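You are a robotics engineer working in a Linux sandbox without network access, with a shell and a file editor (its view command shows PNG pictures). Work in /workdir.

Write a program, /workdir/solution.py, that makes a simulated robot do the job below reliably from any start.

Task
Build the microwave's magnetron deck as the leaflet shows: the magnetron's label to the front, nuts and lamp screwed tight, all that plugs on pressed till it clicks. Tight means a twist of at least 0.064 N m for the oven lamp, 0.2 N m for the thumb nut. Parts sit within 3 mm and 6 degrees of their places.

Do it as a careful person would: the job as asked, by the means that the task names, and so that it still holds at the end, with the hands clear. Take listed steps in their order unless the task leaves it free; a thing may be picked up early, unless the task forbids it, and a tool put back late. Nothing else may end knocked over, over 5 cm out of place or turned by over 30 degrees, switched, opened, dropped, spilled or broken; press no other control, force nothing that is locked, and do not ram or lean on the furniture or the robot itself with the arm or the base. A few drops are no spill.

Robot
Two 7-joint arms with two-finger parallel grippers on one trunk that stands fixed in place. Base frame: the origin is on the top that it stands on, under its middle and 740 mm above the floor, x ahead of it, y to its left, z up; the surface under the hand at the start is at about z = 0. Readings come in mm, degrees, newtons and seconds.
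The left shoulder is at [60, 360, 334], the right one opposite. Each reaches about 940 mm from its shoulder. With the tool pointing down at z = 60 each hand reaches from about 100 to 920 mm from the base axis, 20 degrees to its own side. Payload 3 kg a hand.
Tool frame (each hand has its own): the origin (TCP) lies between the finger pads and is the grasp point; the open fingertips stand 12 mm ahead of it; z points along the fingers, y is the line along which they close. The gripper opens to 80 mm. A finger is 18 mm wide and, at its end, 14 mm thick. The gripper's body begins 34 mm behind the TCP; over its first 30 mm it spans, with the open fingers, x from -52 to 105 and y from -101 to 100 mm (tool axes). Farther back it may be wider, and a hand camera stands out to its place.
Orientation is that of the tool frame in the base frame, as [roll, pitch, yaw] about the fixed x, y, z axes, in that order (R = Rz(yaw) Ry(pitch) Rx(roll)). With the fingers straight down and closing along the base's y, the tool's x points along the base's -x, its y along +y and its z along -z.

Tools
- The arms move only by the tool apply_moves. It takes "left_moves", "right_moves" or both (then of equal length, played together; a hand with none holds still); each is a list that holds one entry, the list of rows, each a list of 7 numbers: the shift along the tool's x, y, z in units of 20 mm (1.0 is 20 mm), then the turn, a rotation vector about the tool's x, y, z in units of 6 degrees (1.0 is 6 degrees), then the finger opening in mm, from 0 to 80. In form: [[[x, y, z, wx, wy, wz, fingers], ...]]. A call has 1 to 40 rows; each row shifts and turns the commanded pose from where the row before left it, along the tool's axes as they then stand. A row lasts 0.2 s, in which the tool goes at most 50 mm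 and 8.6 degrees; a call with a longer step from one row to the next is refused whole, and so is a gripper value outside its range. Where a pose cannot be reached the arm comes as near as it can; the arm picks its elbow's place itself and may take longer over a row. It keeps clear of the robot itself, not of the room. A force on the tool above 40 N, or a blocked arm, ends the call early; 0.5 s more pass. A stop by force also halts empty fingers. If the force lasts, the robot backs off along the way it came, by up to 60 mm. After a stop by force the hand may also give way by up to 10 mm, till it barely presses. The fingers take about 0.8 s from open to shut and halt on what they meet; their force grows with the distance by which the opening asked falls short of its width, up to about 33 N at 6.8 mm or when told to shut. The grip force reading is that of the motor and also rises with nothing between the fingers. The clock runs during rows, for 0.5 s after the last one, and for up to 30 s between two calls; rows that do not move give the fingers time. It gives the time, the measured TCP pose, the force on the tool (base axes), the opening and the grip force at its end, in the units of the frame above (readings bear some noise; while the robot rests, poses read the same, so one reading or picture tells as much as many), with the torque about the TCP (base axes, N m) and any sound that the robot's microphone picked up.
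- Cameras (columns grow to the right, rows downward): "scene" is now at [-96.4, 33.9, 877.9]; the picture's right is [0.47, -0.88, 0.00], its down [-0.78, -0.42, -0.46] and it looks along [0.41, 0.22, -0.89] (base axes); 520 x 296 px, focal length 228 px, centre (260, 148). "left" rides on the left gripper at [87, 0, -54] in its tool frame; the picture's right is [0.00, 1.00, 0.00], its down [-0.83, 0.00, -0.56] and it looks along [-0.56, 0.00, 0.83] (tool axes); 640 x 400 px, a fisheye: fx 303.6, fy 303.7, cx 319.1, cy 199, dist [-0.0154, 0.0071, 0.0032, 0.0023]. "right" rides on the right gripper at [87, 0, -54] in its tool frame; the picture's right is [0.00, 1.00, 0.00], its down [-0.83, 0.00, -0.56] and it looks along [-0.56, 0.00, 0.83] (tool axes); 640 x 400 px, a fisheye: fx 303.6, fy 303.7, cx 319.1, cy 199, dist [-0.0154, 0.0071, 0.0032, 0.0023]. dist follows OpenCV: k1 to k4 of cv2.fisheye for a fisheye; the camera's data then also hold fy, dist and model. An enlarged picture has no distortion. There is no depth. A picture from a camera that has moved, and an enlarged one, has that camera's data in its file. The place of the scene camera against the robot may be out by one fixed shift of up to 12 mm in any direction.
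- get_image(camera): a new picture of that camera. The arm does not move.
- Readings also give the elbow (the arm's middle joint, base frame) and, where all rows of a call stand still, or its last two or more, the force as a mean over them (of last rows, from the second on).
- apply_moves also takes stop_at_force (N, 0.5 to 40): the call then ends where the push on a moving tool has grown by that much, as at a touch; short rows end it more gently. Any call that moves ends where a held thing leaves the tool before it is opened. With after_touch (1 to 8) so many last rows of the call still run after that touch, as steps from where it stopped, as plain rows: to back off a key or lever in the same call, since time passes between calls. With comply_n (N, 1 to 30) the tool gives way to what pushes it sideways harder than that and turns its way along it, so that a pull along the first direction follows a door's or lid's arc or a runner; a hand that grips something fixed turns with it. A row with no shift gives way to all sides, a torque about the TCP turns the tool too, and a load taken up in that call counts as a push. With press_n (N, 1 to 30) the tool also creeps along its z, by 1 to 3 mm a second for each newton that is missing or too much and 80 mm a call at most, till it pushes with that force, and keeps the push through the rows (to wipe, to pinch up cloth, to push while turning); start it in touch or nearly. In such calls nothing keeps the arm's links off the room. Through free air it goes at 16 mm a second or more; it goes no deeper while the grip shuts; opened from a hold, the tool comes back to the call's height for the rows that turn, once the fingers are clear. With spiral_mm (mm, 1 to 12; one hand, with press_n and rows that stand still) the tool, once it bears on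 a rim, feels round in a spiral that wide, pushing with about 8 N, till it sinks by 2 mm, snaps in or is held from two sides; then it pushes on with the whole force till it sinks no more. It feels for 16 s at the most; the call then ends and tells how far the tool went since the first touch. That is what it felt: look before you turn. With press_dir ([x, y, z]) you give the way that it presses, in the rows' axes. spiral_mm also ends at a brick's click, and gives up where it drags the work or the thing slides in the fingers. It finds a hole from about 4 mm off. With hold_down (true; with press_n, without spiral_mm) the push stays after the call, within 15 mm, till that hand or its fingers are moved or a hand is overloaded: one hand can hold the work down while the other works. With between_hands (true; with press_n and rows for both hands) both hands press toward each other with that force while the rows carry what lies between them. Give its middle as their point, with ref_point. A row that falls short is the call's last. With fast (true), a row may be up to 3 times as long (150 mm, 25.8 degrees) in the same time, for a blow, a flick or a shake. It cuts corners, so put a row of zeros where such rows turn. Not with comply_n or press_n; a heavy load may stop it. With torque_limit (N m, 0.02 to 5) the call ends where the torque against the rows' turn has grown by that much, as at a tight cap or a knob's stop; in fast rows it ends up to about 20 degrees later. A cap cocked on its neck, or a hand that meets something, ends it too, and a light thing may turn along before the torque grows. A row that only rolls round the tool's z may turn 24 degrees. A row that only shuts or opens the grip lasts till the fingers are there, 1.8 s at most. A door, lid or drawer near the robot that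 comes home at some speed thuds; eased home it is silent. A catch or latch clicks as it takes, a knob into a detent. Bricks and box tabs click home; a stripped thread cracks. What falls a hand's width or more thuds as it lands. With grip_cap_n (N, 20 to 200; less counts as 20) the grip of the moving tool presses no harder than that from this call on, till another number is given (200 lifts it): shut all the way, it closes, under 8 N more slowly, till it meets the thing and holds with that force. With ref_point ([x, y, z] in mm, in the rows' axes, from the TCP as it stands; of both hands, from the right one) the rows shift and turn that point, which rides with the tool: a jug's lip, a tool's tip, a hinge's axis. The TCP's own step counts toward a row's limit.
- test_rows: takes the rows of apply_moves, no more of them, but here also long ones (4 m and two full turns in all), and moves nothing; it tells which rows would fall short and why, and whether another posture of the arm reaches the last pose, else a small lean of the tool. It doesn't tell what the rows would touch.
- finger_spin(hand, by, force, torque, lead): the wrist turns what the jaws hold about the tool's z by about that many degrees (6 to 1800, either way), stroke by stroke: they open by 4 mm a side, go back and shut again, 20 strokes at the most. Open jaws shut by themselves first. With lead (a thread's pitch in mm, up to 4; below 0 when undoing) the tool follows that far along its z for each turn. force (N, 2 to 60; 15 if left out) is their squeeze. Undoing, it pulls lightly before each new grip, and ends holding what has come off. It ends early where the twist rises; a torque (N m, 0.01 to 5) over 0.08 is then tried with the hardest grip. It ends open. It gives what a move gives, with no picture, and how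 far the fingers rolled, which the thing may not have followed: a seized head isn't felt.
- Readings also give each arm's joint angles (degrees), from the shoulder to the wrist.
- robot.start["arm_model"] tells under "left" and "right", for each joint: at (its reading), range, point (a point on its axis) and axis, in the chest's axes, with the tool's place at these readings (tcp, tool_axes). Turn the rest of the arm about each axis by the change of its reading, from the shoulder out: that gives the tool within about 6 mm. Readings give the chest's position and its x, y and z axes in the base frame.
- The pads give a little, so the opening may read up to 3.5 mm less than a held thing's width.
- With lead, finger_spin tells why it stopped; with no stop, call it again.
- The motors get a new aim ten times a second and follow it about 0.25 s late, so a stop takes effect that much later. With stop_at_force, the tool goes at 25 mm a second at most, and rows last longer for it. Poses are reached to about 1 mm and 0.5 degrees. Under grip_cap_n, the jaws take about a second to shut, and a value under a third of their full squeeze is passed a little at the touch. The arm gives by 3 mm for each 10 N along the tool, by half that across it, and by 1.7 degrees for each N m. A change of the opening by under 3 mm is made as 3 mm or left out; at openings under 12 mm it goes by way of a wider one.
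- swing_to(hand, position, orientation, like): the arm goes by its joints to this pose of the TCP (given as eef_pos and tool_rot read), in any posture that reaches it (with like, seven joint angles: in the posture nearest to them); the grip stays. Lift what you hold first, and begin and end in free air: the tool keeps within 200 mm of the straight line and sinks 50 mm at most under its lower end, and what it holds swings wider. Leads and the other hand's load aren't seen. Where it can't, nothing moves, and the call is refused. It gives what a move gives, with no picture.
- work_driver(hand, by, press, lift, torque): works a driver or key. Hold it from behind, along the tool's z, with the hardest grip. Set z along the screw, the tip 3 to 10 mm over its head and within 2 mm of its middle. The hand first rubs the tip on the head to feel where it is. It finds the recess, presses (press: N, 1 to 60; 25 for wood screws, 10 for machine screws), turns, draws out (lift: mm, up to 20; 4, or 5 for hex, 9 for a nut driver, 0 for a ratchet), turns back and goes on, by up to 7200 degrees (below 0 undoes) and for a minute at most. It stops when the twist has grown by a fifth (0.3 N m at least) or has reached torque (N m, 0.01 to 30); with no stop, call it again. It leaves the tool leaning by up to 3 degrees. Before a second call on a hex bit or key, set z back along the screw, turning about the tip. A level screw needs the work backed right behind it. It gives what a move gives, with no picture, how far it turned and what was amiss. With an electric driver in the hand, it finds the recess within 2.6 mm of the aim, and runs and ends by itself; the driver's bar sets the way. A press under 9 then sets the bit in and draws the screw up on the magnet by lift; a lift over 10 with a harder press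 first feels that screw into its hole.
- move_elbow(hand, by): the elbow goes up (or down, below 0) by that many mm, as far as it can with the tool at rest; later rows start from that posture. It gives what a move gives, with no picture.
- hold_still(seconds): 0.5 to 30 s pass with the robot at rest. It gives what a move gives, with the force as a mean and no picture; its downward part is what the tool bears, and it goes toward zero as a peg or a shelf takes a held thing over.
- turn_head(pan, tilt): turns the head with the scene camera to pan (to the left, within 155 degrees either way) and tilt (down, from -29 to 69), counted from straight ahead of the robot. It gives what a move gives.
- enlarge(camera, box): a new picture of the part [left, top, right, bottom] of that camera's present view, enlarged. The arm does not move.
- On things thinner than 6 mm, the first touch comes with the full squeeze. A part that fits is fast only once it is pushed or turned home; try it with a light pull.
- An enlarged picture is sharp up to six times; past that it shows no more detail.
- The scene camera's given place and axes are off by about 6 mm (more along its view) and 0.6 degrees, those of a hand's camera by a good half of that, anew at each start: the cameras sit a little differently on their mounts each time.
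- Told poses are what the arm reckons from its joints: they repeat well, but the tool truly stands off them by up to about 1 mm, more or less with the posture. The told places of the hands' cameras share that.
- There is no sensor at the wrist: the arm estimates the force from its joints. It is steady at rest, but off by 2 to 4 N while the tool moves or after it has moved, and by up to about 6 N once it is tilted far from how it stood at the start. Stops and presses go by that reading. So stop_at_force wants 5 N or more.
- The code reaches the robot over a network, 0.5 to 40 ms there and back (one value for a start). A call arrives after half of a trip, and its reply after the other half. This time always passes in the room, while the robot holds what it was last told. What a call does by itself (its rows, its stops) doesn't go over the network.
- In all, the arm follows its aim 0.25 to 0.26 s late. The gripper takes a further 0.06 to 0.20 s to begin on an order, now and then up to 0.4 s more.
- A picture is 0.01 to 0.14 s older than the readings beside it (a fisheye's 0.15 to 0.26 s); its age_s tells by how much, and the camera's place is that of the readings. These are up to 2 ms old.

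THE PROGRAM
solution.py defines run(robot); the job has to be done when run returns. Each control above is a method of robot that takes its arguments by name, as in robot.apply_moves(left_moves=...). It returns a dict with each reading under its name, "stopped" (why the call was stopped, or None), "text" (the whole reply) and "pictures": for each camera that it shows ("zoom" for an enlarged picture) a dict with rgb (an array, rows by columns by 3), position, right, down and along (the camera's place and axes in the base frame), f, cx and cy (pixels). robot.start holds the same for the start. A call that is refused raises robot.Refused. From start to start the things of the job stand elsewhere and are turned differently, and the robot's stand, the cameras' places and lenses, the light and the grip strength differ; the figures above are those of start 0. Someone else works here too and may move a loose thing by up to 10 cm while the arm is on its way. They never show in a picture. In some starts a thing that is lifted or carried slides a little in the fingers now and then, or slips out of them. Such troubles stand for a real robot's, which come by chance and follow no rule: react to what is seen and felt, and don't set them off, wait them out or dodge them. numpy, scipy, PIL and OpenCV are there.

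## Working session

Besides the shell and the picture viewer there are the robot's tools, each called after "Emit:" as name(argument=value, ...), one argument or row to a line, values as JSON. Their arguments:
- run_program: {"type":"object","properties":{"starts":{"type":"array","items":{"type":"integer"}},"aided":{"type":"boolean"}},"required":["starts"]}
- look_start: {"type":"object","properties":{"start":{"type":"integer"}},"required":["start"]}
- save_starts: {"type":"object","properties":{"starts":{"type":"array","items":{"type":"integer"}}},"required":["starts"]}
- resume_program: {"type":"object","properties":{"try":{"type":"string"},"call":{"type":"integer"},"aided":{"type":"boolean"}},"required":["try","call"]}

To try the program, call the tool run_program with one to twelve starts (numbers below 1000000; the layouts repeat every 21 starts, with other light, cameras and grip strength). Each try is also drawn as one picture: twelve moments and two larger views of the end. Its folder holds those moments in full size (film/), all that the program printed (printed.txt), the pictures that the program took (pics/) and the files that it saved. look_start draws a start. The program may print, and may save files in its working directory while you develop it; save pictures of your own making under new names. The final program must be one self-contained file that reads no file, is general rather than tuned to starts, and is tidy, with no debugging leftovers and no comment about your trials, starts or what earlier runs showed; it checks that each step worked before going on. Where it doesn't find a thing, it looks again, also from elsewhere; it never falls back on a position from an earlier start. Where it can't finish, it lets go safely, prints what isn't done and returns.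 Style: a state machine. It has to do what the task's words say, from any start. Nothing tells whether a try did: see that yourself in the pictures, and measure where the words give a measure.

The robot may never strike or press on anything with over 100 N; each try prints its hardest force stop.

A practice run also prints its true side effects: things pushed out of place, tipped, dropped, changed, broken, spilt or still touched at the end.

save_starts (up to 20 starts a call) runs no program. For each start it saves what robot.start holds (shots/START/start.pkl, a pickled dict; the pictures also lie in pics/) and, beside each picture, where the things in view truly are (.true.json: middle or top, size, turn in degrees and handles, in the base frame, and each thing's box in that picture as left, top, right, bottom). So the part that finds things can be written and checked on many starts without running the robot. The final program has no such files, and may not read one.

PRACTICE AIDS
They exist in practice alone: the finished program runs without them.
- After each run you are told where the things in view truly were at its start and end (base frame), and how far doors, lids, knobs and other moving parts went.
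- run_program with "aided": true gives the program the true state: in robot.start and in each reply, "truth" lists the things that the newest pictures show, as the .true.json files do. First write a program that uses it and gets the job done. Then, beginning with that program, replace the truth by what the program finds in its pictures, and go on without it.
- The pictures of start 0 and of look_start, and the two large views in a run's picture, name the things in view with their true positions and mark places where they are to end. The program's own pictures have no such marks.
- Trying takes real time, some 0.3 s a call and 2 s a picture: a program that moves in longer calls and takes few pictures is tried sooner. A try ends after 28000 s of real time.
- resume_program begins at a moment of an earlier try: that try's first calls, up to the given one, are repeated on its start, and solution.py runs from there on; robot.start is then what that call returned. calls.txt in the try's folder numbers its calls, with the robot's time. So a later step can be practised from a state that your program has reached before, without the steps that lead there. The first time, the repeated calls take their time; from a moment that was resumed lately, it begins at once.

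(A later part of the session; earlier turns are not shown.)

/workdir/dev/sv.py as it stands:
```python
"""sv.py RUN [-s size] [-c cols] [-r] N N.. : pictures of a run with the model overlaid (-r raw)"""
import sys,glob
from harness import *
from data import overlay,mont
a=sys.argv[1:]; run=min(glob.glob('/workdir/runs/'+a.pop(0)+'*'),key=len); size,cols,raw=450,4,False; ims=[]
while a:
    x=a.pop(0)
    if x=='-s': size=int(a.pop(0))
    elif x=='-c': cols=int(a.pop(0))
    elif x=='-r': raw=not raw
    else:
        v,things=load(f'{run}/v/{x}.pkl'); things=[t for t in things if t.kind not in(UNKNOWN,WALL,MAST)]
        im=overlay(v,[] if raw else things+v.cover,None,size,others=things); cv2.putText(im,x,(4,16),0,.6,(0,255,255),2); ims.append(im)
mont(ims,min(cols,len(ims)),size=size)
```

Emit:
run_program(
  starts=[0,18,8,13,12,4,1,10],
  aided=true,
)

```text
start 0: the program ran to its end; ended at 3132 s after 1865 calls; force stops 0; side effects: none; picture: runs/024_start0/film.png
truly, at the start (base frame, mm): magnetron deck middle [280.0, 250.0, 30.0], turned -90.0 degrees; mesh gasket middle [455.0, 326.0, 19.0], turned -87.0 degrees; magnetron middle [211.0, 543.0, 65.0], turned -88.0 degrees; fan motor middle [304.0, -23.0, 27.0], turned -85.0 degrees; air duct middle [344.0, 691.0, 50.0], turned 165.0 degrees; capacitor middle [582.0, -137.0, 45.0], turned -12.0 degrees; rubber grommet middle [259.0, -274.0, 6.0], turned -171.0 degrees; thumb nut middle [264.0, -113.0, 16.0], turned -96.0 degrees; thumb nut middle [259.0, -169.0, 16.0], turned -96.0 degrees; thumb nut middle [324.0, -119.0, 16.0], turned -96.0 degrees; thumb nut middle [319.0, -175.0, 16.0], turned -96.0 degrees; thermal cutout middle [484.0, 223.0, 10.0], turned 65.0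 degrees; filter box lid middle [585.0, 523.0, 12.0], turned 38.0 degrees; blower wheel middle [233.0, 735.0, 14.0], turned 42.0 degrees; cartridge fuse middle [479.0, 65.0, 21.0], turned -90.0 degrees; power relay middle [484.0, 175.0, 19.0], turned -132.0 degrees
truly, at the end (base frame, mm): magnetron deck middle [316.0, 227.0, 30.0], turned -90.0 degrees; mesh gasket middle [316.0, 337.0, 38.0], turned -150.0 degrees; magnetron middle [317.0, 337.0, 73.0], turned -90.0 degrees; fan motor middle [316.0, 162.0, 50.0], turned -90.0 degrees; air duct middle [317.0, 245.0, 62.0], turned 90.0 degrees; capacitor middle [375.0, 62.0, 57.0], turned -90.0 degrees; thumb nut middle [241.0, 337.0, 50.0], turned -21.0 degrees; thumb nut middle [248.0, 162.0, 34.0], turned -156.0 degrees; thermal cutout middle [316.0, 307.0, 108.0], turned -89.0 degrees; filter box lid middle [317.0, 353.0, 129.0], turned -90.0 degrees; blower wheel middle [316.0, 162.0, 77.0], turned -90.0 degrees; cartridge fuse middle [249.0, 63.0, 25.0], turned -90.0 degrees; power relay middle [311.0, 62.0, 36.0], turned 90.0 degrees; terminal boot middle [375.0, 62.0, 102.0], turned -90.0 degrees; oven lamp middle [267.0, 417.0, 43.0], turned 51.0 degrees; wednesday label roll middle [18.0, -1022.0, 34.0], turned 90.0 degrees

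start 18: the program ran to its end; ended at 517 s after 206 calls; force stops 0; side effects: none; picture: runs/024_start18/film.png
truly, at the start (base frame, mm): magnetron deck middle [284.0, 255.0, 30.0], turned -87.0 degrees; mesh gasket middle [448.0, 308.0, 19.0], turned -91.0 degrees; magnetron middle [208.0, 586.0, 65.0], turned -78.0 degrees; fan motor middle [310.0, -47.0, 27.0], turned -117.0 degrees; air duct middle [474.0, 628.0, 50.0], turned 28.0 degrees; capacitor middle [595.0, -86.0, 45.0], turned 177.0 degrees; rubber grommet middle [507.0, -167.0, 6.0], turned 40.0 degrees; thumb nut middle [302.0, -166.0, 16.0], turned -82.0 degrees; thumb nut middle [310.0, -222.0, 16.0], turned -82.0 degrees; thumb nut middle [361.0, -158.0, 16.0], turned -82.0 degrees; thumb nut middle [369.0, -213.0, 16.0], turned -82.0 degrees; thermal cutout middle [488.0, 537.0, 18.0], turned -98.0 degrees; filter box lid middle [450.0, 383.0, 20.0], turned -91.0 degrees; blower wheel middle [156.0, 736.0, 14.0], turned -32.0 degrees; cartridge fuse middle [479.0, 65.0, 21.0], turned -90.0 degrees; power relay middle [423.0, -205.0, 14.0], turned -19.0 degrees
truly, at the end (base frame, mm): magnetron deck middle [313.0, 225.0, 30.0], turned -89.0 degrees; mesh gasket middle [448.0, 308.0, 19.0], turned -91.0 degrees; magnetron middle [208.0, 586.0, 65.0], turned -78.0 degrees; fan motor middle [310.0, -47.0, 27.0], turned -117.0 degrees; air duct middle [474.0, 628.0, 50.0], turned 28.0 degrees; capacitor middle [595.0, -86.0, 45.0], turned 177.0 degrees; rubber grommet middle [507.0, -167.0, 6.0], turned 40.0 degrees; rubber grommet middle [207.0, -183.0, 11.0], turned 23.0 degrees; thumb nut middle [310.0, -222.0, 16.0], turned -82.0 degrees; thumb nut middle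 [361.0, -158.0, 16.0], turned -82.0 degrees; thumb nut middle [369.0, -213.0, 16.0], turned -82.0 degrees; thermal cutout middle [488.0, 537.0, 18.0], turned -98.0 degrees; filter box lid middle [450.0, 383.0, 20.0], turned -91.0 degrees; blower wheel middle [156.0, 736.0, 14.0], turned -32.0 degrees; cartridge fuse middle [479.0, 65.0, 21.0], turned -90.0 degrees; power relay middle [423.0, -205.0, 14.0], turned -19.0 degrees

start 8: the program ran to its end; ended at 2789 s after 1706 calls; force stops 3, the hardest at 40 N; side effects: none; picture: runs/024_start8/film.png
truly, at the start (base frame, mm): magnetron deck middle [309.0, -40.0, 30.0], turned -90.0 degrees; mesh gasket middle [472.0, 26.0, 19.0], turned -88.0 degrees; magnetron middle [285.0, 288.0, 65.0], turned -89.0 degrees; fan motor middle [330.0, -343.0, 27.0], turned -94.0 degrees; air duct middle [454.0, 369.0, 50.0], turned -6.0 degrees; capacitor middle [544.0, -317.0, 45.0], turned 121.0 degrees; rubber grommet middle [426.0, -458.0, 6.0], turned 101.0 degrees; thumb nut middle [273.0, -418.0, 16.0], turned 10.0 degrees; thumb nut middle [293.0, -471.0, 16.0], turned -89.0 degrees; thumb nut middle [352.0, -415.0, 16.0], turned -89.0 degrees; thumb nut middle [340.0, -469.0, 16.0], turned -93.0 degrees; thermal cutout middle [139.0, 196.0, 10.0], turned 171.0 degrees; filter box lid middle [469.0, 101.0, 20.0], turned -88.0 degrees; blower wheel middle [99.0, -10.0, 14.0], turned -137.0 degrees; cartridge fuse middle [479.0, -235.0, 21.0], turned -90.0 degrees; power relay middle [536.0, -401.0, 14.0], turned -12.0 degrees
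truly, at the end (base frame, mm): magnetron deck middle [309.0, -40.0, 30.0], turned -90.0 degrees; mesh gasket middle [308.0, 71.0, 38.0], turned -27.0 degrees; magnetron middle [309.0, 71.0, 73.0], turned -90.0 degrees; fan motor middle [310.0, -106.0, 50.0], turned -90.0 degrees; air duct middle [309.0, -21.0, 62.0], turned -90.0 degrees; capacitor middle [370.0, -205.0, 57.0], turned -90.0 degrees; rubber grommet middle [241.0, -105.0, 18.0], turned -169.0 degrees; thumb nut middle [234.0, 70.0, 50.0], turned 157.0 degrees; thumb nut middle [241.0, -105.0, 34.0], turned -57.0 degrees; thumb nut middle [377.0, -105.0, 34.0], turned -60.0 degrees; thermal cutout middle [309.0, 41.0, 108.0], turned -73.0 degrees; filter box lid middle [309.0, 87.0, 129.0], turned -90.0 degrees; blower wheel middle [310.0, -106.0, 77.0], turned -165.0 degrees; cartridge fuse middle [244.0, -207.0, 25.0], turned -90.0 degrees; power relay middle [306.0, -205.0, 36.0], turned 89.0 degrees; terminal boot middle [370.0, -205.0, 102.0], turned -90.0 degrees

start 13: the program ran to its end; ended at 1934 s after 1131 calls; force stops 0; side effects: none; picture: runs/024_start13/film.png
truly, at the start (base frame, mm): magnetron deck middle [315.0, 56.0, 30.0], turned -91.0 degrees; mesh gasket middle [478.0, 170.0, 19.0], turned -90.0 degrees; magnetron middle [318.0, 344.0, 65.0], turned -85.0 degrees; fan motor middle [606.0, -269.0, 27.0], turned -167.0 degrees; air duct middle [437.0, 543.0, 50.0], turned -108.0 degrees; rubber grommet middle [415.0, -388.0, 6.0], turned -75.0 degrees; rubber grommet middle [517.0, -385.0, 6.0], turned 84.0 degrees; thumb nut middle [245.0, -292.0, 16.0], turned -106.0 degrees; thumb nut middle [230.0, -346.0, 16.0], turned -106.0 degrees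; thumb nut middle [303.0, -308.0, 16.0], turned -106.0 degrees; thumb nut middle [287.0, -362.0, 16.0], turned -106.0 degrees; thermal cutout middle [571.0, 401.0, 10.0], turned -60.0 degrees; filter box lid middle [255.0, 481.0, 12.0], turned -103.0 degrees; blower wheel middle [61.0, 125.0, 14.0], turned 54.0 degrees; cartridge fuse middle [479.0, -135.0, 21.0], turned -90.0 degrees; power relay middle [401.0, -253.0, 14.0], turned 33.0 degrees
truly, at the end (base frame, mm): magnetron deck middle [315.0, 56.0, 30.0], turned -91.0 degrees; mesh gasket middle [317.0, 166.0, 38.0], turned -75.0 degrees; magnetron middle [318.0, 166.0, 73.0], turned -92.0 degrees; fan motor middle [314.0, -10.0, 50.0], turned -91.0 degrees; air duct middle [316.0, 74.0, 62.0], turned 89.0 degrees; capacitor middle [163.0, -456.0, 45.0], turned 142.0 degrees; rubber grommet middle [245.0, -8.0, 18.0], turned 15.0 degrees; thumb nut middle [243.0, 167.0, 50.0], turned 38.0 degrees; thumb nut middle [246.0, -8.0, 34.0], turned -6.0 degrees; thumb nut middle [382.0, -11.0, 34.0], turned -96.0 degrees; thermal cutout middle [317.0, 136.0, 108.0], turned -96.0 degrees; filter box lid middle [318.0, 182.0, 129.0], turned -92.0 degrees; blower wheel middle [61.0, 125.0, 14.0], turned 54.0 degrees; cartridge fuse middle [479.0, -135.0, 21.0], turned -90.0 degrees; power relay middle [401.0, -253.0, 14.0], turned 33.0 degrees; terminal boot middle [296.0, -206.0, 10.0], turned -124.0 degrees

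start 12: the program ran to its end; ended at 1814 s after 1059 calls; force stops 0; side effects: none; picture: runs/024_start12/film.png
truly, at the start (base frame, mm): magnetron deck middle [313.0, 150.0, 30.0], turned -90.0 degrees; mesh gasket middle [478.0, 270.0, 19.0], turned -90.0 degrees; magnetron middle [301.0, 487.0, 65.0], turned -108.0 degrees; fan motor middle [336.0, -126.0, 27.0], turned -90.0 degrees; air duct middle [499.0, 581.0, 50.0], turned 2.0 degrees; capacitor middle [603.0, -187.0, 45.0], turned 160.0 degrees; thumb nut middle [334.0, -227.0, 16.0], turned -134.0 degrees; thumb nut middle [298.0, -279.0, 16.0], turned 149.0 degrees; thumb nut middle [388.0, -271.0, 16.0], turned -120.0 degrees; thumb nut middle [361.0, -319.0, 16.0], turned -120.0 degrees; filter box lid middle [460.0, 138.0, 12.0], turned -178.0 degrees; blower wheel middle [237.0, 624.0, 14.0], turned -100.0 degrees; cartridge fuse middle [479.0, -35.0, 21.0], turned -90.0 degrees; power relay middle [174.0, -111.0, 14.0], turned -77.0 degrees; terminal boot middle [427.0, -62.0, 10.0], turned -107.0 degrees; oven lamp middle [478.0, 470.0, 35.0], turned -90.0 degrees
truly, at the end (base frame, mm): magnetron deck middle [313.0, 150.0, 30.0], turned -90.0 degrees; mesh gasket middle [313.0, 260.0, 38.0], turned -60.0 degrees; magnetron middle [314.0, 259.0, 73.0], turned -90.0 degrees; fan motor middle [314.0, 84.0, 50.0], turned -90.0 degrees; air duct middle [499.0, 581.0, 50.0], turned 2.0 degrees; capacitor middle [603.0, -187.0, 45.0], turned 160.0 degrees; thumb nut middle [238.0, 260.0, 50.0], turned -98.0 degrees; thumb nut middle [245.0, 85.0, 34.0], turned 123.0 degrees; thermal cutout middle [98.0, 234.0, 10.0], turned -162.0 degrees; filter box lid middle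 [314.0, 275.0, 129.0], turned -90.0 degrees; blower wheel middle [237.0, 624.0, 14.0], turned -100.0 degrees; cartridge fuse middle [479.0, -35.0, 21.0], turned -90.0 degrees; power relay middle [174.0, -111.0, 14.0], turned -77.0 degrees; terminal boot middle [427.0, -62.0, 10.0], turned -107.0 degrees; oven lamp middle [478.0, 470.0, 35.0], turned -90.0 degrees

start 4: the program ran to its end; ended at 1980 s after 1234 calls; force stops 0; side effects: none; picture: runs/024_start4/film.png
truly, at the start (base frame, mm): magnetron deck middle [292.0, 135.0, 30.0], turned -91.0 degrees; mesh gasket middle [478.0, 270.0, 19.0], turned -90.0 degrees; magnetron middle [330.0, 452.0, 65.0], turned -105.0 degrees; fan motor middle [316.0, -138.0, 27.0], turned -89.0 degrees; air duct middle [532.0, 591.0, 50.0], turned -57.0 degrees; capacitor middle [398.0, -349.0, 45.0], turned -47.0 degrees; thumb nut middle [315.0, -210.0, 16.0], turned -92.0 degrees; thumb nut middle [313.0, -266.0, 16.0], turned -92.0 degrees; thumb nut middle [364.0, -205.0, 16.0], turned 11.0 degrees; thumb nut middle [373.0, -268.0, 16.0], turned -92.0 degrees; thermal cutout middle [465.0, 80.0, 10.0], turned -113.0 degrees; filter box lid middle [238.0, 583.0, 12.0], turned 180.0 degrees; blower wheel middle [42.0, 531.0, 14.0], turned 22.0 degrees; cartridge fuse middle [464.0, -48.0, 21.0], turned -92.0 degrees; power relay middle [652.0, -196.0, 14.0], turned -3.0 degrees; terminal boot middle [124.0, -92.0, 10.0], turned 96.0 degrees
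truly, at the end (base frame, mm): magnetron deck middle [328.0, 112.0, 30.0], turned -91.0 degrees; mesh gasket middle [330.0, 222.0, 38.0], turned -60.0 degrees; magnetron middle [329.0, 222.0, 73.0], turned -91.0 degrees; fan motor middle [327.0, 48.0, 50.0], turned -91.0 degrees; air duct middle [328.0, 130.0, 62.0], turned -91.0 degrees; capacitor middle [398.0, -349.0, 45.0], turned -47.0 degrees; thumb nut middle [405.0, 221.0, 50.0], turned 52.0 degrees; thermal cutout middle [328.0, 192.0, 108.0], turned -75.0 degrees; filter box lid middle [329.0, 238.0, 129.0], turned 89.0 degrees; blower wheel middle [327.0, 48.0, 77.0], turned -112.0 degrees; cartridge fuse middle [464.0, -48.0, 21.0], turned -92.0 degrees; power relay middle [652.0, -196.0, 14.0], turned -3.0 degrees; terminal boot middle [124.0, -92.0, 10.0], turned 96.0 degrees; oven lamp middle [478.0, 470.0, 35.0], turned -90.0 degrees

start 1: the program ran to its end; ended at 456 s after 254 calls; force stops 0; side effects: none; picture: runs/024_start1/film.png
truly, at the start (base frame, mm): magnetron deck middle [310.0, 58.0, 30.0], turned -94.0 degrees; mesh gasket middle [478.0, 170.0, 19.0], turned -90.0 degrees; magnetron middle [237.0, 381.0, 54.0], turned 84.0 degrees; fan motor middle [321.0, -233.0, 27.0], turned -89.0 degrees; air duct middle [376.0, 514.0, 50.0], turned -159.0 degrees; capacitor middle [572.0, -273.0, 45.0], turned -161.0 degrees; thumb nut middle [259.0, -324.0, 16.0], turned -94.0 degrees; thumb nut middle [236.0, -378.0, 16.0], turned -124.0 degrees; thumb nut middle [318.0, -328.0, 16.0], turned -94.0 degrees; thumb nut middle [314.0, -384.0, 16.0], turned -94.0 degrees; thermal cutout middle [556.0, 458.0, 10.0], turned -16.0 degrees; filter box lid middle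 [478.0, 245.0, 20.0], turned -90.0 degrees; cartridge fuse middle [479.0, -135.0, 21.0], turned -90.0 degrees; power relay middle [491.0, -185.0, 22.0], turned 37.0 degrees; terminal boot middle [472.0, 24.0, 10.0], turned 83.0 degrees; oven lamp middle [461.0, 345.0, 20.0], turned -62.0 degrees
truly, at the end (base frame, mm): magnetron deck middle [310.0, 58.0, 30.0], turned -94.0 degrees; mesh gasket middle [318.0, 166.0, 38.0], turned -90.0 degrees; magnetron middle [237.0, 381.0, 54.0], turned 84.0 degrees; fan motor middle [321.0, -233.0, 27.0], turned -89.0 degrees; air duct middle [376.0, 514.0, 50.0], turned -159.0 degrees; capacitor middle [572.0, -273.0, 45.0], turned -161.0 degrees; thumb nut middle [259.0, -324.0, 16.0], turned -94.0 degrees; thumb nut middle [236.0, -378.0, 16.0], turned -124.0 degrees; thermal cutout middle [556.0, 458.0, 10.0], turned -16.0 degrees; filter box lid middle [478.0, 245.0, 20.0], turned -90.0 degrees; cartridge fuse middle [479.0, -135.0, 21.0], turned -90.0 degrees; power relay middle [491.0, -185.0, 22.0], turned 37.0 degrees; terminal boot middle [472.0, 24.0, 10.0], turned 83.0 degrees; oven lamp middle [461.0, 345.0, 20.0], turned -62.0 degrees

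start 10: the program ran to its end; ended at 935 s after 507 calls; force stops 1, the hardest at 40 N; side effects: none; picture: runs/024_start10/film.png
truly, at the start (base frame, mm): magnetron deck middle [266.0, 164.0, 30.0], turned -99.0 degrees; mesh gasket middle [478.0, 270.0, 19.0], turned -90.0 degrees; magnetron middle [308.0, 455.0, 65.0], turned -90.0 degrees; fan motor middle [308.0, -130.0, 27.0], turned -90.0 degrees; air duct middle [596.0, 545.0, 50.0], turned -162.0 degrees; capacitor middle [384.0, -94.0, 16.0], turned 88.0 degrees; rubber grommet middle [419.0, -330.0, 6.0], turned -126.0 degrees; rubber grommet middle [515.0, -260.0, 6.0], turned -62.0 degrees; thumb nut middle [309.0, -210.0, 16.0], turned -98.0 degrees; thumb nut middle [301.0, -266.0, 16.0], turned -98.0 degrees; thumb nut middle [368.0, -219.0, 16.0], turned -98.0 degrees; thumb nut middle [372.0, -287.0, 16.0], turned -133.0 degrees; thermal cutout middle [558.0, 432.0, 10.0], turned 21.0 degrees; filter box lid middle [503.0, 560.0, 12.0], turned -14.0 degrees; blower wheel middle [129.0, 476.0, 14.0], turned -89.0 degrees; cartridge fuse middle [479.0, -35.0, 21.0], turned -90.0 degrees
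truly, at the end (base frame, mm): magnetron deck middle [309.0, 158.0, 30.0], turned -96.0 degrees; mesh gasket middle [320.0, 269.0, 38.0], turned -30.0 degrees; magnetron middle [321.0, 268.0, 73.0], turned -96.0 degrees; fan motor middle [308.0, -130.0, 27.0], turned -90.0 degrees; air duct middle [596.0, 545.0, 50.0], turned -162.0 degrees; capacitor middle [384.0, -94.0, 16.0], turned 88.0 degrees; rubber grommet middle [236.0, 100.0, 18.0], turned 46.0 degrees; thumb nut middle [309.0, -210.0, 16.0], turned -98.0 degrees; thumb nut middle [301.0, -266.0, 16.0], turned -98.0 degrees; thumb nut middle [368.0, -219.0, 16.0], turned -98.0 degrees; thumb nut middle [372.0, -287.0, 16.0], turned -133.0 degrees; thermal cutout middle [558.0, 432.0, 10.0], turned 21.0 degrees; filter box lid middle [503.0, 560.0, 12.0], turned -14.0 degrees; blower wheel middle [129.0, 476.0, 14.0], turned -89.0 degrees; cartridge fuse middle [479.0, -35.0, 21.0], turned -90.0 degrees; power relay middle [486.0, -209.0, 22.0], turned -67.0 degrees
```

```bash
cd /workdir/runs; for k in 0 18 8 13 12 4 1 10; do echo "== $k"; sed 's/ *\[v[0-9]*\]//g' 024_start$k/log.txt | awk '/^[a-z_]+ -?[0-9]+ /{st=$1" "$2" "$3} /SETBACK|Giving|Not done|is built|Error|^end|File "/{print st": "$0}' | sed 's/SETBACK //; s/the //g' | cut -c1-130 | uniq -c | sed 's/^ *1 //; s/^ *//'; done
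```

```text
== 0
2 study 0 grommet: there is no free way for arm
pick 2 gasket: part slipped out of fingers
pick 3 magnetron: part slipped out of fingers
carry 6 nut: part slipped out of fingers
pick 10 cutout: hand met something
report -1 t=3131.60: The magnetron deck is built.
report -1 t=3131.60: end t=3131.60 real 5312 cpu 436
== 18
3 pick 0 grommet: grommet is not where it was
study 0 grommet: grommet is not where it was
4 pick 0 grommet: grommet is not where it was
pick 0 grommet: Giving up: grommet is not where it was
report 0 grommet: Not done: grommet, grommet, gasket, magnetron, motor, nut, nut, nut, nut, lid, cutout, duct, wheel, relay, fuse,
report 0 grommet: end t=517.40 real 795 cpu 236
== 8
insert 4 motor: motor does not go in
pick 5 nut: left hand would fall short: row 2 (row 2: arm would meet robot's body; short by 13.0 mm and 0.0 degrees; no clear post
carry 13 relay: right hand would fall short: row 1, 2, 3, 4 (row 1: arm would meet robot's body; short by 21.0 mm and 1.0 degrees;
report -1 t=2789.10: The magnetron deck is built.
report -1 t=2789.10: end t=2789.10 real 4625 cpu 294
== 13
study 12 wheel: there is no free way for arm
pick 12 wheel: there is no free way for arm
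3 study 12 wheel: there is no free way for arm
pick 12 wheel: there is no free way for arm
2 study 12 wheel: there is no free way for arm
study 12 wheel: Giving up: there is no free way for arm
report 12 wheel: Not done: wheel, relay, fuse, capacitor, boot, lamp
report 12 wheel: end t=1933.60 real 2970 cpu 268
== 12
study 1 grommet: there is no free way for arm
study 10 cutout: there is no free way for arm
plan 10 cutout: there is no way to bring cutout to its seat
study 10 cutout: there is no free way for arm
2 plan 10 cutout: there is no way to bring cutout to its seat
study 10 cutout: there is no free way for arm
plan 10 cutout: there is no way to bring cutout to its seat
study 10 cutout: there is no free way for arm
study 10 cutout: Giving up: there is no free way for arm
report 10 cutout: Not done: cutout, duct, wheel, relay, fuse, capacitor, boot, lamp
report 10 cutout: end t=1813.90 real 2730 cpu 266
== 4
8 plan 13 relay: there is no way to bring relay to its seat
plan 13 relay: Giving up: there is no way to bring relay to its seat
report 13 relay: Not done: relay, fuse, capacitor, boot, lamp
report 13 relay: end t=1980.40 real 2989 cpu 222
== 1
8 plan 3 magnetron: there is no way to bring magnetron to its seat
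plan 3 magnetron: Giving up: there is no way to bring magnetron to its seat
report 3 magnetron: Not done: magnetron, motor, nut, nut, nut, nut, lid, cutout, duct, wheel, relay, fuse, capacitor, boot, lamp
report 3 magnetron: end t=455.60 real 696 cpu 128
== 10
insert 3 magnetron: magnetron does not go in
study 3 magnetron: magnetron is not where it was
search 3 magnetron: no magnetron is to be seen
2 carry 3 magnetron: deck is not where it was
carry 3 magnetron: Giving up: deck is not where it was
report 3 magnetron: Not done: magnetron, motor, nut, nut, nut, nut, lid, cutout, duct, wheel, relay, fuse, capacitor, boot, lamp
report 3 magnetron: end t=935.20 real 1176 cpu 175
```

```bash
cd /workdir/runs; for k in 0 8 13 12 4; do echo "== $k"; sed 's/ *\[v[0-9]*\]//g' 024_start$k/log.txt | grep -E "PROBE|held" | sed 's/.*held/held/; s/PROBE//g; s/turned //; s/spring/sp/; s/grip /g/' | tr -s ' ' | cut -c1-90; done
```

```text
== 0
held 0
held 4
held 0
held 4
 (50.0, -173.0)
 1 g33 t -0.16 -0.13(0.04) -0.09 -11.8 sp 0.00 (50.0, -173.0)
 1 g33 t -0.11 -0.07(0.03) -0.01 -11.8 sp 0.00 (50.0, -173.0)
 -1 g33 t -0.17 -0.06(0.01) -0.02 11.9 sp 0.00 (51.0, -161.0)
 1 g33 t 0.07 -0.02(0.02) -0.04 -11.6 sp 0.00 (50.0, -172.0)
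 1 g33 t -0.22 -0.18(0.01) -0.24 -11.8 sp 0.00 (50.0, -172.0)
held 1
held 2
held 4
 (34.0, -157.0)
 1 g33 t -0.12 -0.08(0.04) -0.04 -12.2 sp 0.00 (34.0, -157.0)
 1 g33 t -0.11 -0.07(0.04) -0.03 -12.1 sp 0.00 (34.0, -157.0)
 -1 g33 t -0.11 -0.09(0.01) -0.01 11.9 sp -0.00 (34.0, -146.0)
 1 g33 t -0.07 -0.04(0.04) -0.07 -11.6 sp 0.00 (34.0, -156.0)
 1 g33 t -0.01 0.13(0.03) 0.05 -11.6 sp 0.00 (34.0, -156.0)
held 0
held 2
held 1
held 5
 None
 1 g19 t -0.21 -0.11(0.04) -0.15 -11.9 sp 0.00 None
 1 g18 t -0.32 -0.17(0.06) -0.24 -12.2 sp 0.00 None
 -1 g19 t -0.24 -0.22(0.01) -0.24 11.9 sp 0.00 None
 1 g18 t -0.32 -0.05(0.05) -0.11 -11.8 sp 0.00 None
 1 g19 t -0.07 -0.04(0.03) -0.11 -12.0 sp 0.00 None
== 8
held 4
held 2
held 5
 (50.0, -52.0)
 1 g31 t -0.10 -0.11(0.05) -0.10 -11.6 sp -0.20 (50.0, -52.0)
 1 g31 t -0.17 0.08(0.06) -0.03 -12.0 sp 0.00 (50.0, -53.0)
 -1 g31 t 0.04 -0.13(0.02) -0.09 12.1 sp 0.00 (50.0, -40.0)
 1 g31 t -0.10 -0.06(0.13) -0.12 -12.1 sp 0.03 (50.0, -51.0)
 1 g31 t -0.13 -0.01(0.08) -0.03 -11.8 sp 0.00 (50.0, -51.0)
held 4
 (34.0, -58.0)
 1 g31 t -0.34 -0.05(0.03) -0.19 -11.8 sp 0.00 (34.0, -58.0)
 1 g31 t -0.31 0.05(0.08) -0.10 -11.9 sp 0.00 (34.0, -58.0)
 -1 g32 t 0.01 -0.24(0.05) -0.15 11.4 sp 0.50 (34.0, -56.0)
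 1 g31 t -0.15 -0.14(0.03) -0.22 -11.6 sp -0.50 (34.0, -57.0)
 1 g31 t -0.29 -0.08(0.04) -0.18 -11.6 sp 0.10 (34.0, -57.0)
held 5
held 6
 None
 1 g18 t 0.01 0.16(0.06) 0.04 -11.8 sp -0.04 None
 1 g18 t -0.15 0.12(0.06) -0.00 -12.2 sp 0.00 None
 -1 g18 t -0.04 -0.13(0.00) -0.11 11.7 sp 0.00 None
 1 g18 t -0.06 -0.04(0.00) -0.13 -11.8 sp 0.00 None
 1 g18 t -0.24 -0.13(0.07) -0.20 -12.0 sp 0.00 None
== 13
held 4
held 6
 (50.0, -78.0)
 1 g30 t 0.06 0.47(0.03) 0.29 -11.7 sp -0.30 (50.0, -79.0)
 1 g30 t 0.02 0.23(0.08) 0.19 -11.8 sp -0.50 (50.0, -79.0)
 -1 g29 t 0.20 0.07(0.08) 0.14 11.7 sp 0.00 (50.0, -71.0)
 1 g30 t 0.11 0.19(0.06) 0.05 -11.8 sp 0.10 (50.0, -77.0)
 1 g30 t 0.08 0.29(0.13) 0.13 -11.4 sp 0.13 (50.0, -78.0)
held 5
 (34.0, -6.0)
 1 g30 t 0.03 0.12(0.04) 0.17 -11.8 sp 0.00 (34.0, -7.0)
 1 g30 t 0.08 0.22(0.05) 0.14 -11.9 sp 0.00 (34.0, -7.0)
 -1 g30 t 0.13 0.11(0.02) 0.12 11.5 sp -0.00 (34.0, 4.0)
 1 g30 t 0.03 0.12(0.04) 0.10 -11.6 sp 0.00 (34.0, -5.0)
 1 g30 t 0.05 0.10(0.03) -0.02 -12.0 sp 0.00 (34.0, -6.0)
held 6
== 12
held 6
held 5
 (50.0, -52.0)
 1 g40 t 0.07 0.09(0.02) 0.00 -11.9 sp 0.00 (50.0, -52.0)
 1 g40 t 0.10 0.05(0.07) -0.02 -12.1 sp 0.03 (50.0, -53.0)
 -1 g40 t -0.09 -0.03(0.03) -0.01 11.7 sp 0.00 (50.0, -41.0)
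 1 g40 t 0.14 0.13(0.08) 0.08 -12.1 sp 0.00 (50.0, -51.0)
 1 g40 t 0.08 0.20(0.06) 0.15 -11.8 sp 0.00 (50.0, -52.0)
held 4
 (34.0, 124.0)
 1 g40 t -0.14 0.11(0.06) -0.06 -11.7 sp 0.00 (34.0, 123.0)
 1 g40 t -0.16 0.22(0.10) -0.05 -11.8 sp -0.50 (34.0, 123.0)
 -1 g40 t 0.10 -0.35(0.06) -0.23 11.4 sp 0.00 (34.0, 124.0)
 1 g40 t -0.18 0.09(0.09) -0.06 -11.7 sp 0.00 (34.0, 123.0)
 1 g40 t -0.15 0.14(0.10) 0.04 -11.5 sp -0.50 (34.0, 123.0)
held 5
== 4
held 4
held 5
 (50.0, 62.0)
 1 g38 t 0.01 -0.09(0.09) -0.08 -12.2 sp 0.00 (50.0, 60.0)
 1 g38 t 0.18 0.16(0.04) -0.06 -12.2 sp 0.01 (50.0, 56.0)
 -1 g38 t -0.05 0.35(0.09) 0.09 12.2 sp 0.00 (50.0, 57.0)
 1 g38 t 0.05 0.15(0.02) 0.03 -12.0 sp 0.03 (50.0, 55.0)
 1 g38 t 0.11 0.11(0.06) 0.02 -12.1 sp -0.10 (50.0, 51.0)
held 6
 (34.0, -63.0)
 1 g38 t -0.08 0.13(0.07) 0.00 -11.6 sp -0.50 (34.0, -64.0)
 1 g38 t -0.07 0.14(0.05) -0.01 -11.5 sp -0.50 (34.0, -64.0)
 -1 g38 t -0.05 -0.04(0.03) 0.03 11.8 sp 0.00 (34.0, -56.0)
 1 g38 t -0.02 0.20(0.09) 0.03 -11.4 sp -0.50 (34.0, -62.0)
 1 g38 t 0.01 0.18(0.09) 0.04 -11.7 sp -0.50 (34.0, -63.0)
held 6
```

```bash
cd /workdir/runs; sed 's/ *\[v\([0-9]*\)\]/ v\1/g; s/ real .*//' 024_start10/log.txt | sed -n '/^study 3/,$p' | grep -v "^plan" | tr -s ' ' | cut -c1-175 | head -60; echo; sed 's/ *\[v\([0-9]*\)\]/ v\1/g; s/ real .*//' 024_start18/log.txt | sed -n '/make_room/,$p' | tr -s ' ' | cut -c1-150 | head -42
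```

```text
study 3 magnetron t=384.30
 v48 v49 study 0.55 [1. 0.1] [308. 455. 65.] [ 0. -0. 1.]
 next to lamp tray 0.66 0.62 [-0. -0.6 0.5]
 next to lid 0.65 0.52 [-0. -0.7 -0.5]
 next to magnetron stand 0.32 0.65 [0.2 0.2 0.3]
 TRUE [308. 455. 65.] yaw -90.0 tilt 0 mine [-0.1 -0.3 -0.4] yaw -90
 plan 6.9 left lean 18 width 50 direct True open 64 64 way 2 2
pick 3 magnetron t=403.10
 v50 part 0.73 share 1.00 [-0.2 -0.2 -0.1] [0.3 0.1]
 v51 part 0.65 share 0.97 [-0.2 0.2 -0.1] [0.3 0. ]
 gripped 50.1 of 50.0 [0.9 0.6]
carry 3 magnetron t=427.60
 REFUSED swing_to the part slipped out of the fingers [ 4. -34. 10. 159. 8. 73. 2.] from [ 4. -35. 9. 159. 6. 73. 2.] [323. 283. 265.] [327. 293. 268.]
 v52 base 0.67 0.67 [ 1.2 -0.6 0. ] [0.05 0.07 0.01]
insert 3 magnetron t=441.30
 v53 base 0.67 0.67 [ 1.2 -0.6 0. ] [0.05 0.07 0.01]
 off [-0. -0.2 23.1] [0.2 0.5 0. ] down to 148.3 [-0.7 0.7 0.6]
insert 3 magnetron t=450.80
 v54 base 0.67 0.67 [ 1.2 -0.6 0. ] [0.05 0.07 0.01]
 off [ 0.1 0. 23.1] [ 0.1 -0.4 0. ] down to 148.3 [ 0. 1.4 -0.6]
 spiral to 148.3 [ 4.5 0. -50. ] [-4.3 3.5 9.2]
insert 3 magnetron t=484.90
 v55 base 0.67 0.67 [ 1.2 -0.6 0. ] [0.05 0.07 0.01]
 off [ 0.6 0.4 23.5] [0.2 0.6 0.1] down to 148.3 [ 0. -0.3 -0.1]
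 spiral to 148.3 [ 1. -3.1 -50.1] [3.3 3.1 6.6]
insert 3 magnetron t=519.30
 v56 base 0.67 0.67 [ 1.2 -0.6 0. ] [0.05 0.07 0.01]
 off [ 0.2 0.2 23. ] [0.1 0.2 0. ] down to 148.3 [ 0.4 -0.2 -0.2]
 spiral to 148.3 [ 4.1 0.3 -50.6] [-2.6 2.9 4.3]
 TRUE [350. 355. 55.] yaw 56.0 tilt 90 mine [-25.5 -77.6 166.3] yaw -96
 at [324.3 283. 143.3] [-0.1 1.1 -2.3]
SETBACK the magnetron does not go in
recover 3 magnetron t=553.90
study 3 magnetron t=558.50
 v57 v58 TRUE [356. 358. 55.] yaw 90.0 tilt 90 mine [-31.5 -80.6 166.3] yaw -96
 at [405. 361.5 406.7] [-0.8 1.7 -0.8]
SETBACK the magnetron is not where it was
recover 3 magnetron t=570.00
search 3 magnetron t=570.00
 v59 v60 v61 v62 v63 v64 v65 v66 v67 v68 v69 v70 v71 v72 v73 v74 v75 v76 v77 v78 v79 v80 at [ 334.2 -370. 299.5] [-0.3 1.7 -1.6]
SETBACK no magnetron is to be seen
recover 3 magnetron t=715.00
search 3 magnetron t=715.00
 v81 v82 v83 v84 v85 v86 v87 v88 v89 v90 v91 v92 v93 v94study 3 magnetron t=835.10
 v95 v96 study 0.52 [0.5 0.1] [355. 358. 55.] [ 1. -0. 0.]
 next to lamp tray 0.55 0.65 [-0.5 0.1 0.4]
 next to magnetron stand 0.26 0.34 [ 0.5 0.6 -0.2]
 TRUE [356. 358. 55.] yaw 90.0 tilt 90 mine [-0.7 -0.3 -0.2] yaw -65
 plan 11.0 left lean 58 width 58 direct True open 72 72 way 2 2
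pick 3 magnetron t=846.90
 v97 part 0.62 share 1.00 [ 0. -0.8 0.4] [0.9 0.1]
 v98 part 0.62 share 0.87 [0. 0.2 0. ] [0.2 0. ]
 gripped 58.0 of 58.0 [1.3 0.4]
carry 3 magnetron t=870.80
 v99 in hand 0.64 (0.64, next 0.46) [ 0.5 -0.4 -0. ] [ 0. 2.8 -0.1] base 0.00 0.00 [0. 0. 0.] [0. 0. 0.]
 TRUE [319. 269. 220.] yaw -96.0 tilt 3 mine [-0.1 -0.2 -0.2] yaw -96
 at [319.3 268.7 261.2] [-0.8 0.8 -8.4]
SETBACK the deck is not where it was
recover 3 magnetron t=879.00
locate 3 magnetron t=879.00

 v1 v2 v3 v4 v5 v6 v7 v8 v9 v10 v11 v12 v13 v14 v15 v16 v17 v18make_room 0 grommet t=97.00
 pull [ 30. -30. 0.] [284. 255. 29.]
 stud right 0 5.7 [ 19.3 -23.1 0.6] [-18. 15. 0.] [ 28.9 -29.9 -0.2] [-21. 13. 8.] [ 30.4 -31.3 -0.2] [-10. -8. 6.]
recover 0 grommet t=154.30
locate 0 grommet t=157.20
 v19 v20 deck [0.67, 0.67, 0.08] [-0.9 0.7 -0. ] [ 0.01 0.01 -1.67]
recover 0 grommet t=176.30
make_room 0 grommet t=176.30
 pull [ 0. -0. 0.] [313. 224. 29.]
settle 0 grommet t=176.30
study 0 grommet t=176.30
 v21 v22 study 0.29 [ 2.3 35.8] [ 207. -183. 12.] [-1. 0.01 0.08]
 next to nut tray 0.68 0.19 [ 0.2 -0.7 0.5]
 TRUE [ 207. -183. 11.] yaw 23.0 tilt 40 mine [0.2 0.1 1.3] 
plan 0 grommet t=193.60
 plan 28.1 left lean 80 width 19 direct False open 33 33 way 2 2
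pick 0 grommet t=193.60
 v23 part 0.11 share 0.85 TRUE [ 207. -183. 11.] yaw 23.0 tilt 40 mine [0.2 0.1 1.3] 
 at [ 209. -181.8 89.5] [-1.1 -0.3 1.1]
SETBACK the grommet is not where it was
recover 0 grommet t=227.10
study 0 grommet t=227.10
 v24 v25 study 0.29 [ 1. 64.2] [ 207. -184. 12.] [-0.99 -0. -0.11]
 next to nut tray 0.62 0.19 [ 0.5 -0.4 0.4]
 TRUE [ 207. -183. 11.] yaw 23.0 tilt 40 mine [ 0. -0.7 0.7] 
plan 0 grommet t=240.80
 plan 28.5 left lean -80 width 19 direct False open 33 33 way 2 2
pick 0 grommet t=240.80
 v26 part 0.23 share 1.00 TRUE [ 207. -183. 11.] yaw 23.0 tilt 40 mine [ 0. -0.7 0.7] 
 at [ 208.1 -183.7 88.4] [-2.2 0.3 3.1]
SETBACK the grommet is not where it was
recover 0 grommet t=267.20
study 0 grommet t=267.20
 v27 v28 study 0.27 [ 1.3 76.7] [ 206. -185. 11.] [-1. 0. -0.05]
 next to nut tray 0.57 0.24 [ 0.9 -0.3 0. ]
 TRUE [ 207. -183. 11.] yaw 23.0 tilt 40 mine [-0.6 -1.6 0. ] 
plan 0 grommet t=276.90
 plan 31.4 left lean -90 width 19 direct False open 33 33 way 2 2
pick 0 grommet t=276.90
 v29 part 0.14 share 0.87 TRUE [ 207. -183. 11.] yaw 23.0 tilt 40 mine [-0.6 -1.6 0. ] 
 at [ 207.5 -184.1 87.8] [-2. 0.5 2.6]
SETBACK the grommet is not where it was
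```

```bash
cd /workdir/dev; sed -n '/^def guesses/,/^def find_leaflet/p' src/c_search.py; python sv.py 024_start18 -s 400 -c 3 21 22 26
```

```text
def guesses(kind, evidence, allowed, yaws=None):
    """Resting poses that fit the colours: (score, thing), best first."""
    radius, found, tried = kind.shape.radius, [], []
    for first in evidence:
        eye = first.view.pose[:3, 3]
        for seed, rest in itertools.product(first.seeds(), range(len(kind.downs))):
            points, colours, weights, _ = template(kind, rest)
            mark = (weights.sum(1) * (colours == COLOURS.index(kind.key))) @ points
            spot = first.view.cast(seed, mark[2] + 4)
            if not allowed(spot) or any(r == rest and np.linalg.norm(spot - p) < radius / 5 for r, p in tried):
                continue
            tried.append((rest, spot))
            turns = np.arange(0, kind.period(kind.downs[rest]), 12.0) if yaws is None else yaws
            places = spot - Z * (mark[2] + 4) + grid(6, (radius / 2 + np.linalg.norm(mark[:2])) / 6)
            places[:, 2] = 0 if kind.flat else 4
            seeing = [first] + sorted((e for e in evidence if e is not first), key=lambda e: -e.share(places))[:3]
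            seeing = [e for e in seeing if e is first or e.share(places)]
            table = pooled(seeing if kind.flat else [first], rest, turns, places)
            best = table.max(1)
            peaks = np.flatnonzero((best >= np.roll(best, 1)) & (best >= np.roll(best, -1)) & (best > max(0.4, 0.85 * best.max())))
            for peak in peaks[np.argsort(-best[peaks])][:4]:
                place, yaw = places[table[peak].argmax()], turns[peak]
                if not kind.flat:
                    ray = (place + Z * mark[2] - eye) / (place[2] + mark[2] - eye[2])
                    trials = place + np.arange(-4, 37, 4)[:, None] * ray
                    place = trials[(pooled(seeing, rest, [yaw], trials)[0] - trials[:, 2] / 2000).argmax()]
                for step in (radius / 14, radius / 40):
                    near, trials = yaw + np.arange(-1, 2) * 70 * step / radius, place + grid(2, step)
                    fine = pooled(seeing, rest, near, trials)
                    row, column = np.unravel_index(fine.argmax(), fine.shape)
                    yaw, place = near[row], trials[column]
                found.append((fine.max() - 0.02 * rest, Thing(kind, frame(place) @ turn(Z, yaw) @ kind.resting(kind.downs[rest]))))
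    return sorted(found, key=lambda entry: -entry[0])


def colour_fit(thing, evidence):
    """How well the thing's visible faces show their colours."""
    shape = thing.kind.shape
    points, normals, solids = (part[:500] for part in shape.faces)
    colours = np.array([COLOURS.index(s.colour) if s.colour in COLOURS else -1 for s in shape.solids])[solids]
    groups = colours[:, None] == np.unique(colours[colours >= 0])
    total = weight = 0.0
    for each in evidence:
        eye = move(inv(thing.pose), each.view.pose[:3, 3])
        facing = np.maximum((unit(eye - points) * normals).sum(1), 0) * ~shape.hides(eye, points, 0.02, solids)
        match, free = each.read(move(thing.pose, points), np.zeros((1, 3)), np.maximum(colours, 0))
        total, weight = total + (facing * match[0]) @ groups, weight + (facing * free[0]) @ groups
    return float(np.exp(np.average(np.log(0.03 + total / (weight + 1e-6)), weights=weight ** 0.5 + 1e-9)))


def best_views(thing, views, others, count=3):
    points = move(thing.pose, thing.kind.shape.outline)
    worth = [view.clear(points, others, thing).mean() * view.f / np.linalg.norm(thing.middle - view.pose[:3, 3]) for view in views]
    return [views[k] for k in np.argsort(worth)[::-1][:count] if worth[k] > 0.2 * max(worth)]


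def overlap(a, b):
    points = move(inv(a.pose) @ b.pose, b.kind.shape.faces[0][:200])
    return (a.kind.shape.distance(points, 5) < 1).mean() > 0.15


def narrowing(first, last):
    return np.geomspace(first, last, 2 + int(np.log(first / last) / 0.36))


def detect(kind, views, known, allowed, count=1, yaws=None, finest=1.5, hints=()):
    """Up to `count` things of this kind that the views show, besides the known things: (quality, thing) each.

    `hints` are things to try first."""
    evidence = [Evidence(view, kind, known) for view in views]
    fitted, starts, tries = [], [], 2 + 4 * len(kind.downs)
    ranked = guesses(kind, evidence, allowed, yaws)
    for score, guess in [(1, hint) for hint in hints] + ranked:
        if len(starts) >= tries * count or ranked and score < 0.75 * ranked[0][0]:
            break
        near = [other for other in starts if np.linalg.norm(other.middle - guess.middle) < kind.shape.radius]
        seeing = best_views(guess, views, known)
        if not seeing or len(near) > 0.8 * tries or any(kind.same(guess.pose, other.pose, kind.shape.radius / 4, 11) for other in near):
            continue
        starts.append(guess)
        thing, sightings = refine(guess, seeing, known, narrowing(2.5 + kind.shape.radius / 10, finest), *kind.slack)
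        quality = agreement(sightings) * colour_fit(thing, [e for e in evidence if e.view in seeing]) ** 0.5
        fitted.append(((quality - 0.15) * np.mean([s.weights.sum() for s in sightings]) ** 0.6, quality, thing))
    chosen = []
    for _, quality, thing in sorted(fitted, key=lambda entry: -entry[0]):
        rivals = [other for other in known + [t for _, t in chosen] if other.kind.flat == kind.flat]
        if len(chosen) < count and quality > 0.24 and not any(overlap(other, thing) for other in rivals):
            chosen.append((quality, thing))
    return chosen


def find_leaflet(views, known, deck):
```

View /tmp/m.png

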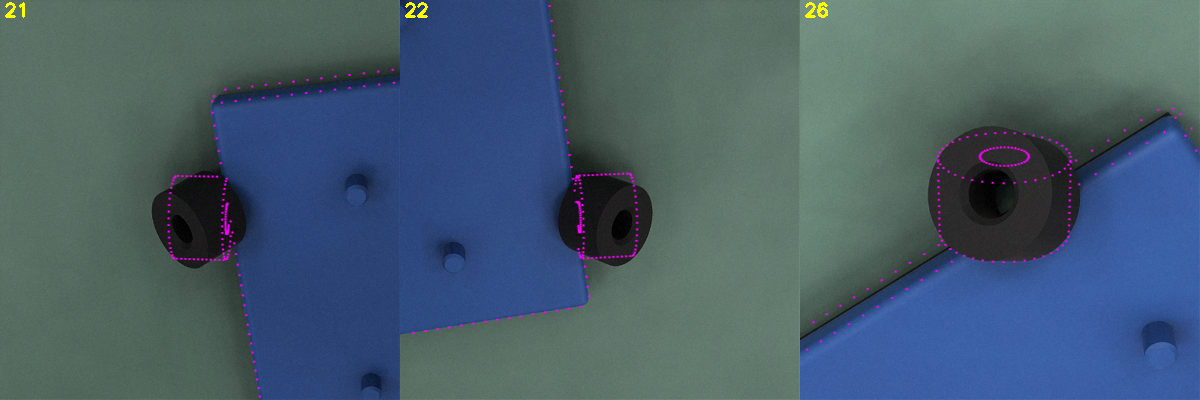

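```bash
cd /workdir/runs; sed 's/ *\[v\([0-9]*\)\]/ v\1/g; s/ real .*//' 024_start13/log.txt | sed -n '/^study 12/,$p' | grep -v "^recover\|SETB\|next to" | tr -s ' ' | cut -c1-150 | head -24; echo; sed 's/ *\[v\([0-9]*\)\]/ v\1/g; s/ real .*//' 024_start12/log.txt | sed -n '/^study 10/,$p' | grep -v "^recover\|next to" | tr -s ' ' | cut -c1-150 | head -12;  sed 's/ *\[v\([0-9]*\)\]/ v\1/g; s/ real .*//' 024_start4/log.txt | sed -n '/^study 13/,$p' | tr -s ' ' | cut -c1-150 | head -5; sed 's/ *\[v\([0-9]*\)\]/ v\1/g; s/ real .*//' 024_start1/log.txt | sed -n '/^study 3/,$p' | tr -s ' ' | cut -c1-150 | head -7; ls 024_start13/ck | tail -22 | head -8; ls 024_start12/ck | tail -22 | head -6
```

```text
study 12 wheel t=1803.80
 v143 TRUE [ 61. 125. 14.] yaw 54.0 tilt 0 mine [-1. -0.3 -1.2] 
 at [104.9 57.9 145.1] [1.5 0.6 1.3]
study 12 wheel t=1811.10
 v144 v145 study 0.71 [1.5 0.7] [ 61. 125. 14.] [-0. 0. 1.]
 TRUE [ 61. 125. 14.] yaw 54.0 tilt 0 mine [-0.2 -0. 0.1] 
plan 12 wheel t=1852.30
 plan 3.3 right lean 0 width 55 direct True open 69 69 way 2 2
pick 12 wheel t=1852.30
 TRUE [ 61. 125. 14.] yaw 54.0 tilt 0 mine [-0.2 -0. 0.1] 
 at [ -7.2 151.5 150.1] [-0.9 -1.3 0.2]
study 12 wheel t=1852.30
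 v146 TRUE [ 61. 125. 14.] yaw 54.0 tilt 0 mine [-0.2 -0. 0.1] 
 at [ -6.1 151.4 151.3] [-1.2 -2.3 0.8]
study 12 wheel t=1862.70
 v147 TRUE [ 61. 125. 14.] yaw 54.0 tilt 0 mine [-0.2 -0. 0.1] 
 at [ -6.1 151.4 151.3] [-1.1 -2.2 0.8]
study 12 wheel t=1873.40
 v148 TRUE [ 61. 125. 14.] yaw 54.0 tilt 0 mine [-0.2 -0. 0.1] 
 at [ -6.1 151.4 151.3] [-1.1 -2.1 0.8]
study 12 wheel t=1884.30
 v149 v150 study 0.72 [1.2 0.2] [ 62. 126. 14.] [ 0. -0. 1.]
 TRUE [ 61. 125. 14.] yaw 54.0 tilt 0 mine [0.8 0.7 0.2] 
plan 12 wheel t=1901.30

study 10 cutout t=1695.20
 v129 TRUE [ 98. 234. 10.] yaw -162.0 tilt 90 mine [-0.3 0.5 -0.6] 
 at [123.1 190.8 140. ] [-0.5 0. -0.8]
SETBACK there is no free way for the arm
study 10 cutout t=1702.90
 v130 v131 study 0.61 [2.4 1.4] [ 97. 232. 10.] [-1. 0.08 -0. ]
 TRUE [ 98. 234. 10.] yaw -162.0 tilt 90 mine [-0.6 -1.8 -0.4] 
plan 10 cutout t=1719.60
 at [208. 234.6 202.1] [-2. -1.4 -1.9]
SETBACK there is no way to bring the cutout to its seat
study 10 cutout t=1719.60
 v132 TRUE [ 98. 234. 10.] yaw -162.0 tilt 90 mine [-0.6 -1.8 -0.4] 
study 13 relay t=1866.60
 v156 v157 study 0.72 [0.8 2.5] [ 653. -196. 13.] [ 0.01 -1. -0. ]
 TRUE [ 652. -196. 14.] yaw -3.0 tilt 90 mine [ 0.8 0. -0.1] yaw 177
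plan 13 relay t=1880.80
 at [ 605.3 -222.3 155.4] [-0.8 -0.2 0.1]
study 3 magnetron t=311.30
 v43 v44 study 0.56 [0.5 0.1] [236. 382. 55.] [-0.05 -0.24 0.97]
 next to magnetron stand 0.51 0.72 [-0.8 1.6 -0.2]
 TRUE [237. 381. 54.] yaw 84.0 tilt 14 mine [-0.6 0.6 0.8] yaw 84
plan 3 magnetron t=331.90
 at [318.8 458.2 246.7] [-2.9 0. -1.6]
SETBACK there is no way to bring the magnetron to its seat
129_choose_1803.80.pkl
130_study_1803.80.pkl
131_recover_1811.10.pkl
132_study_1811.10.pkl
133_plan_1852.30.pkl
134_pick_1852.30.pkl
135_recover_1852.30.pkl
136_study_1852.30.pkl
114_choose_1695.20.pkl
115_study_1695.20.pkl
116_recover_1702.90.pkl
117_study_1702.90.pkl
118_plan_1719.60.pkl
119_recover_1719.60.pkl
```

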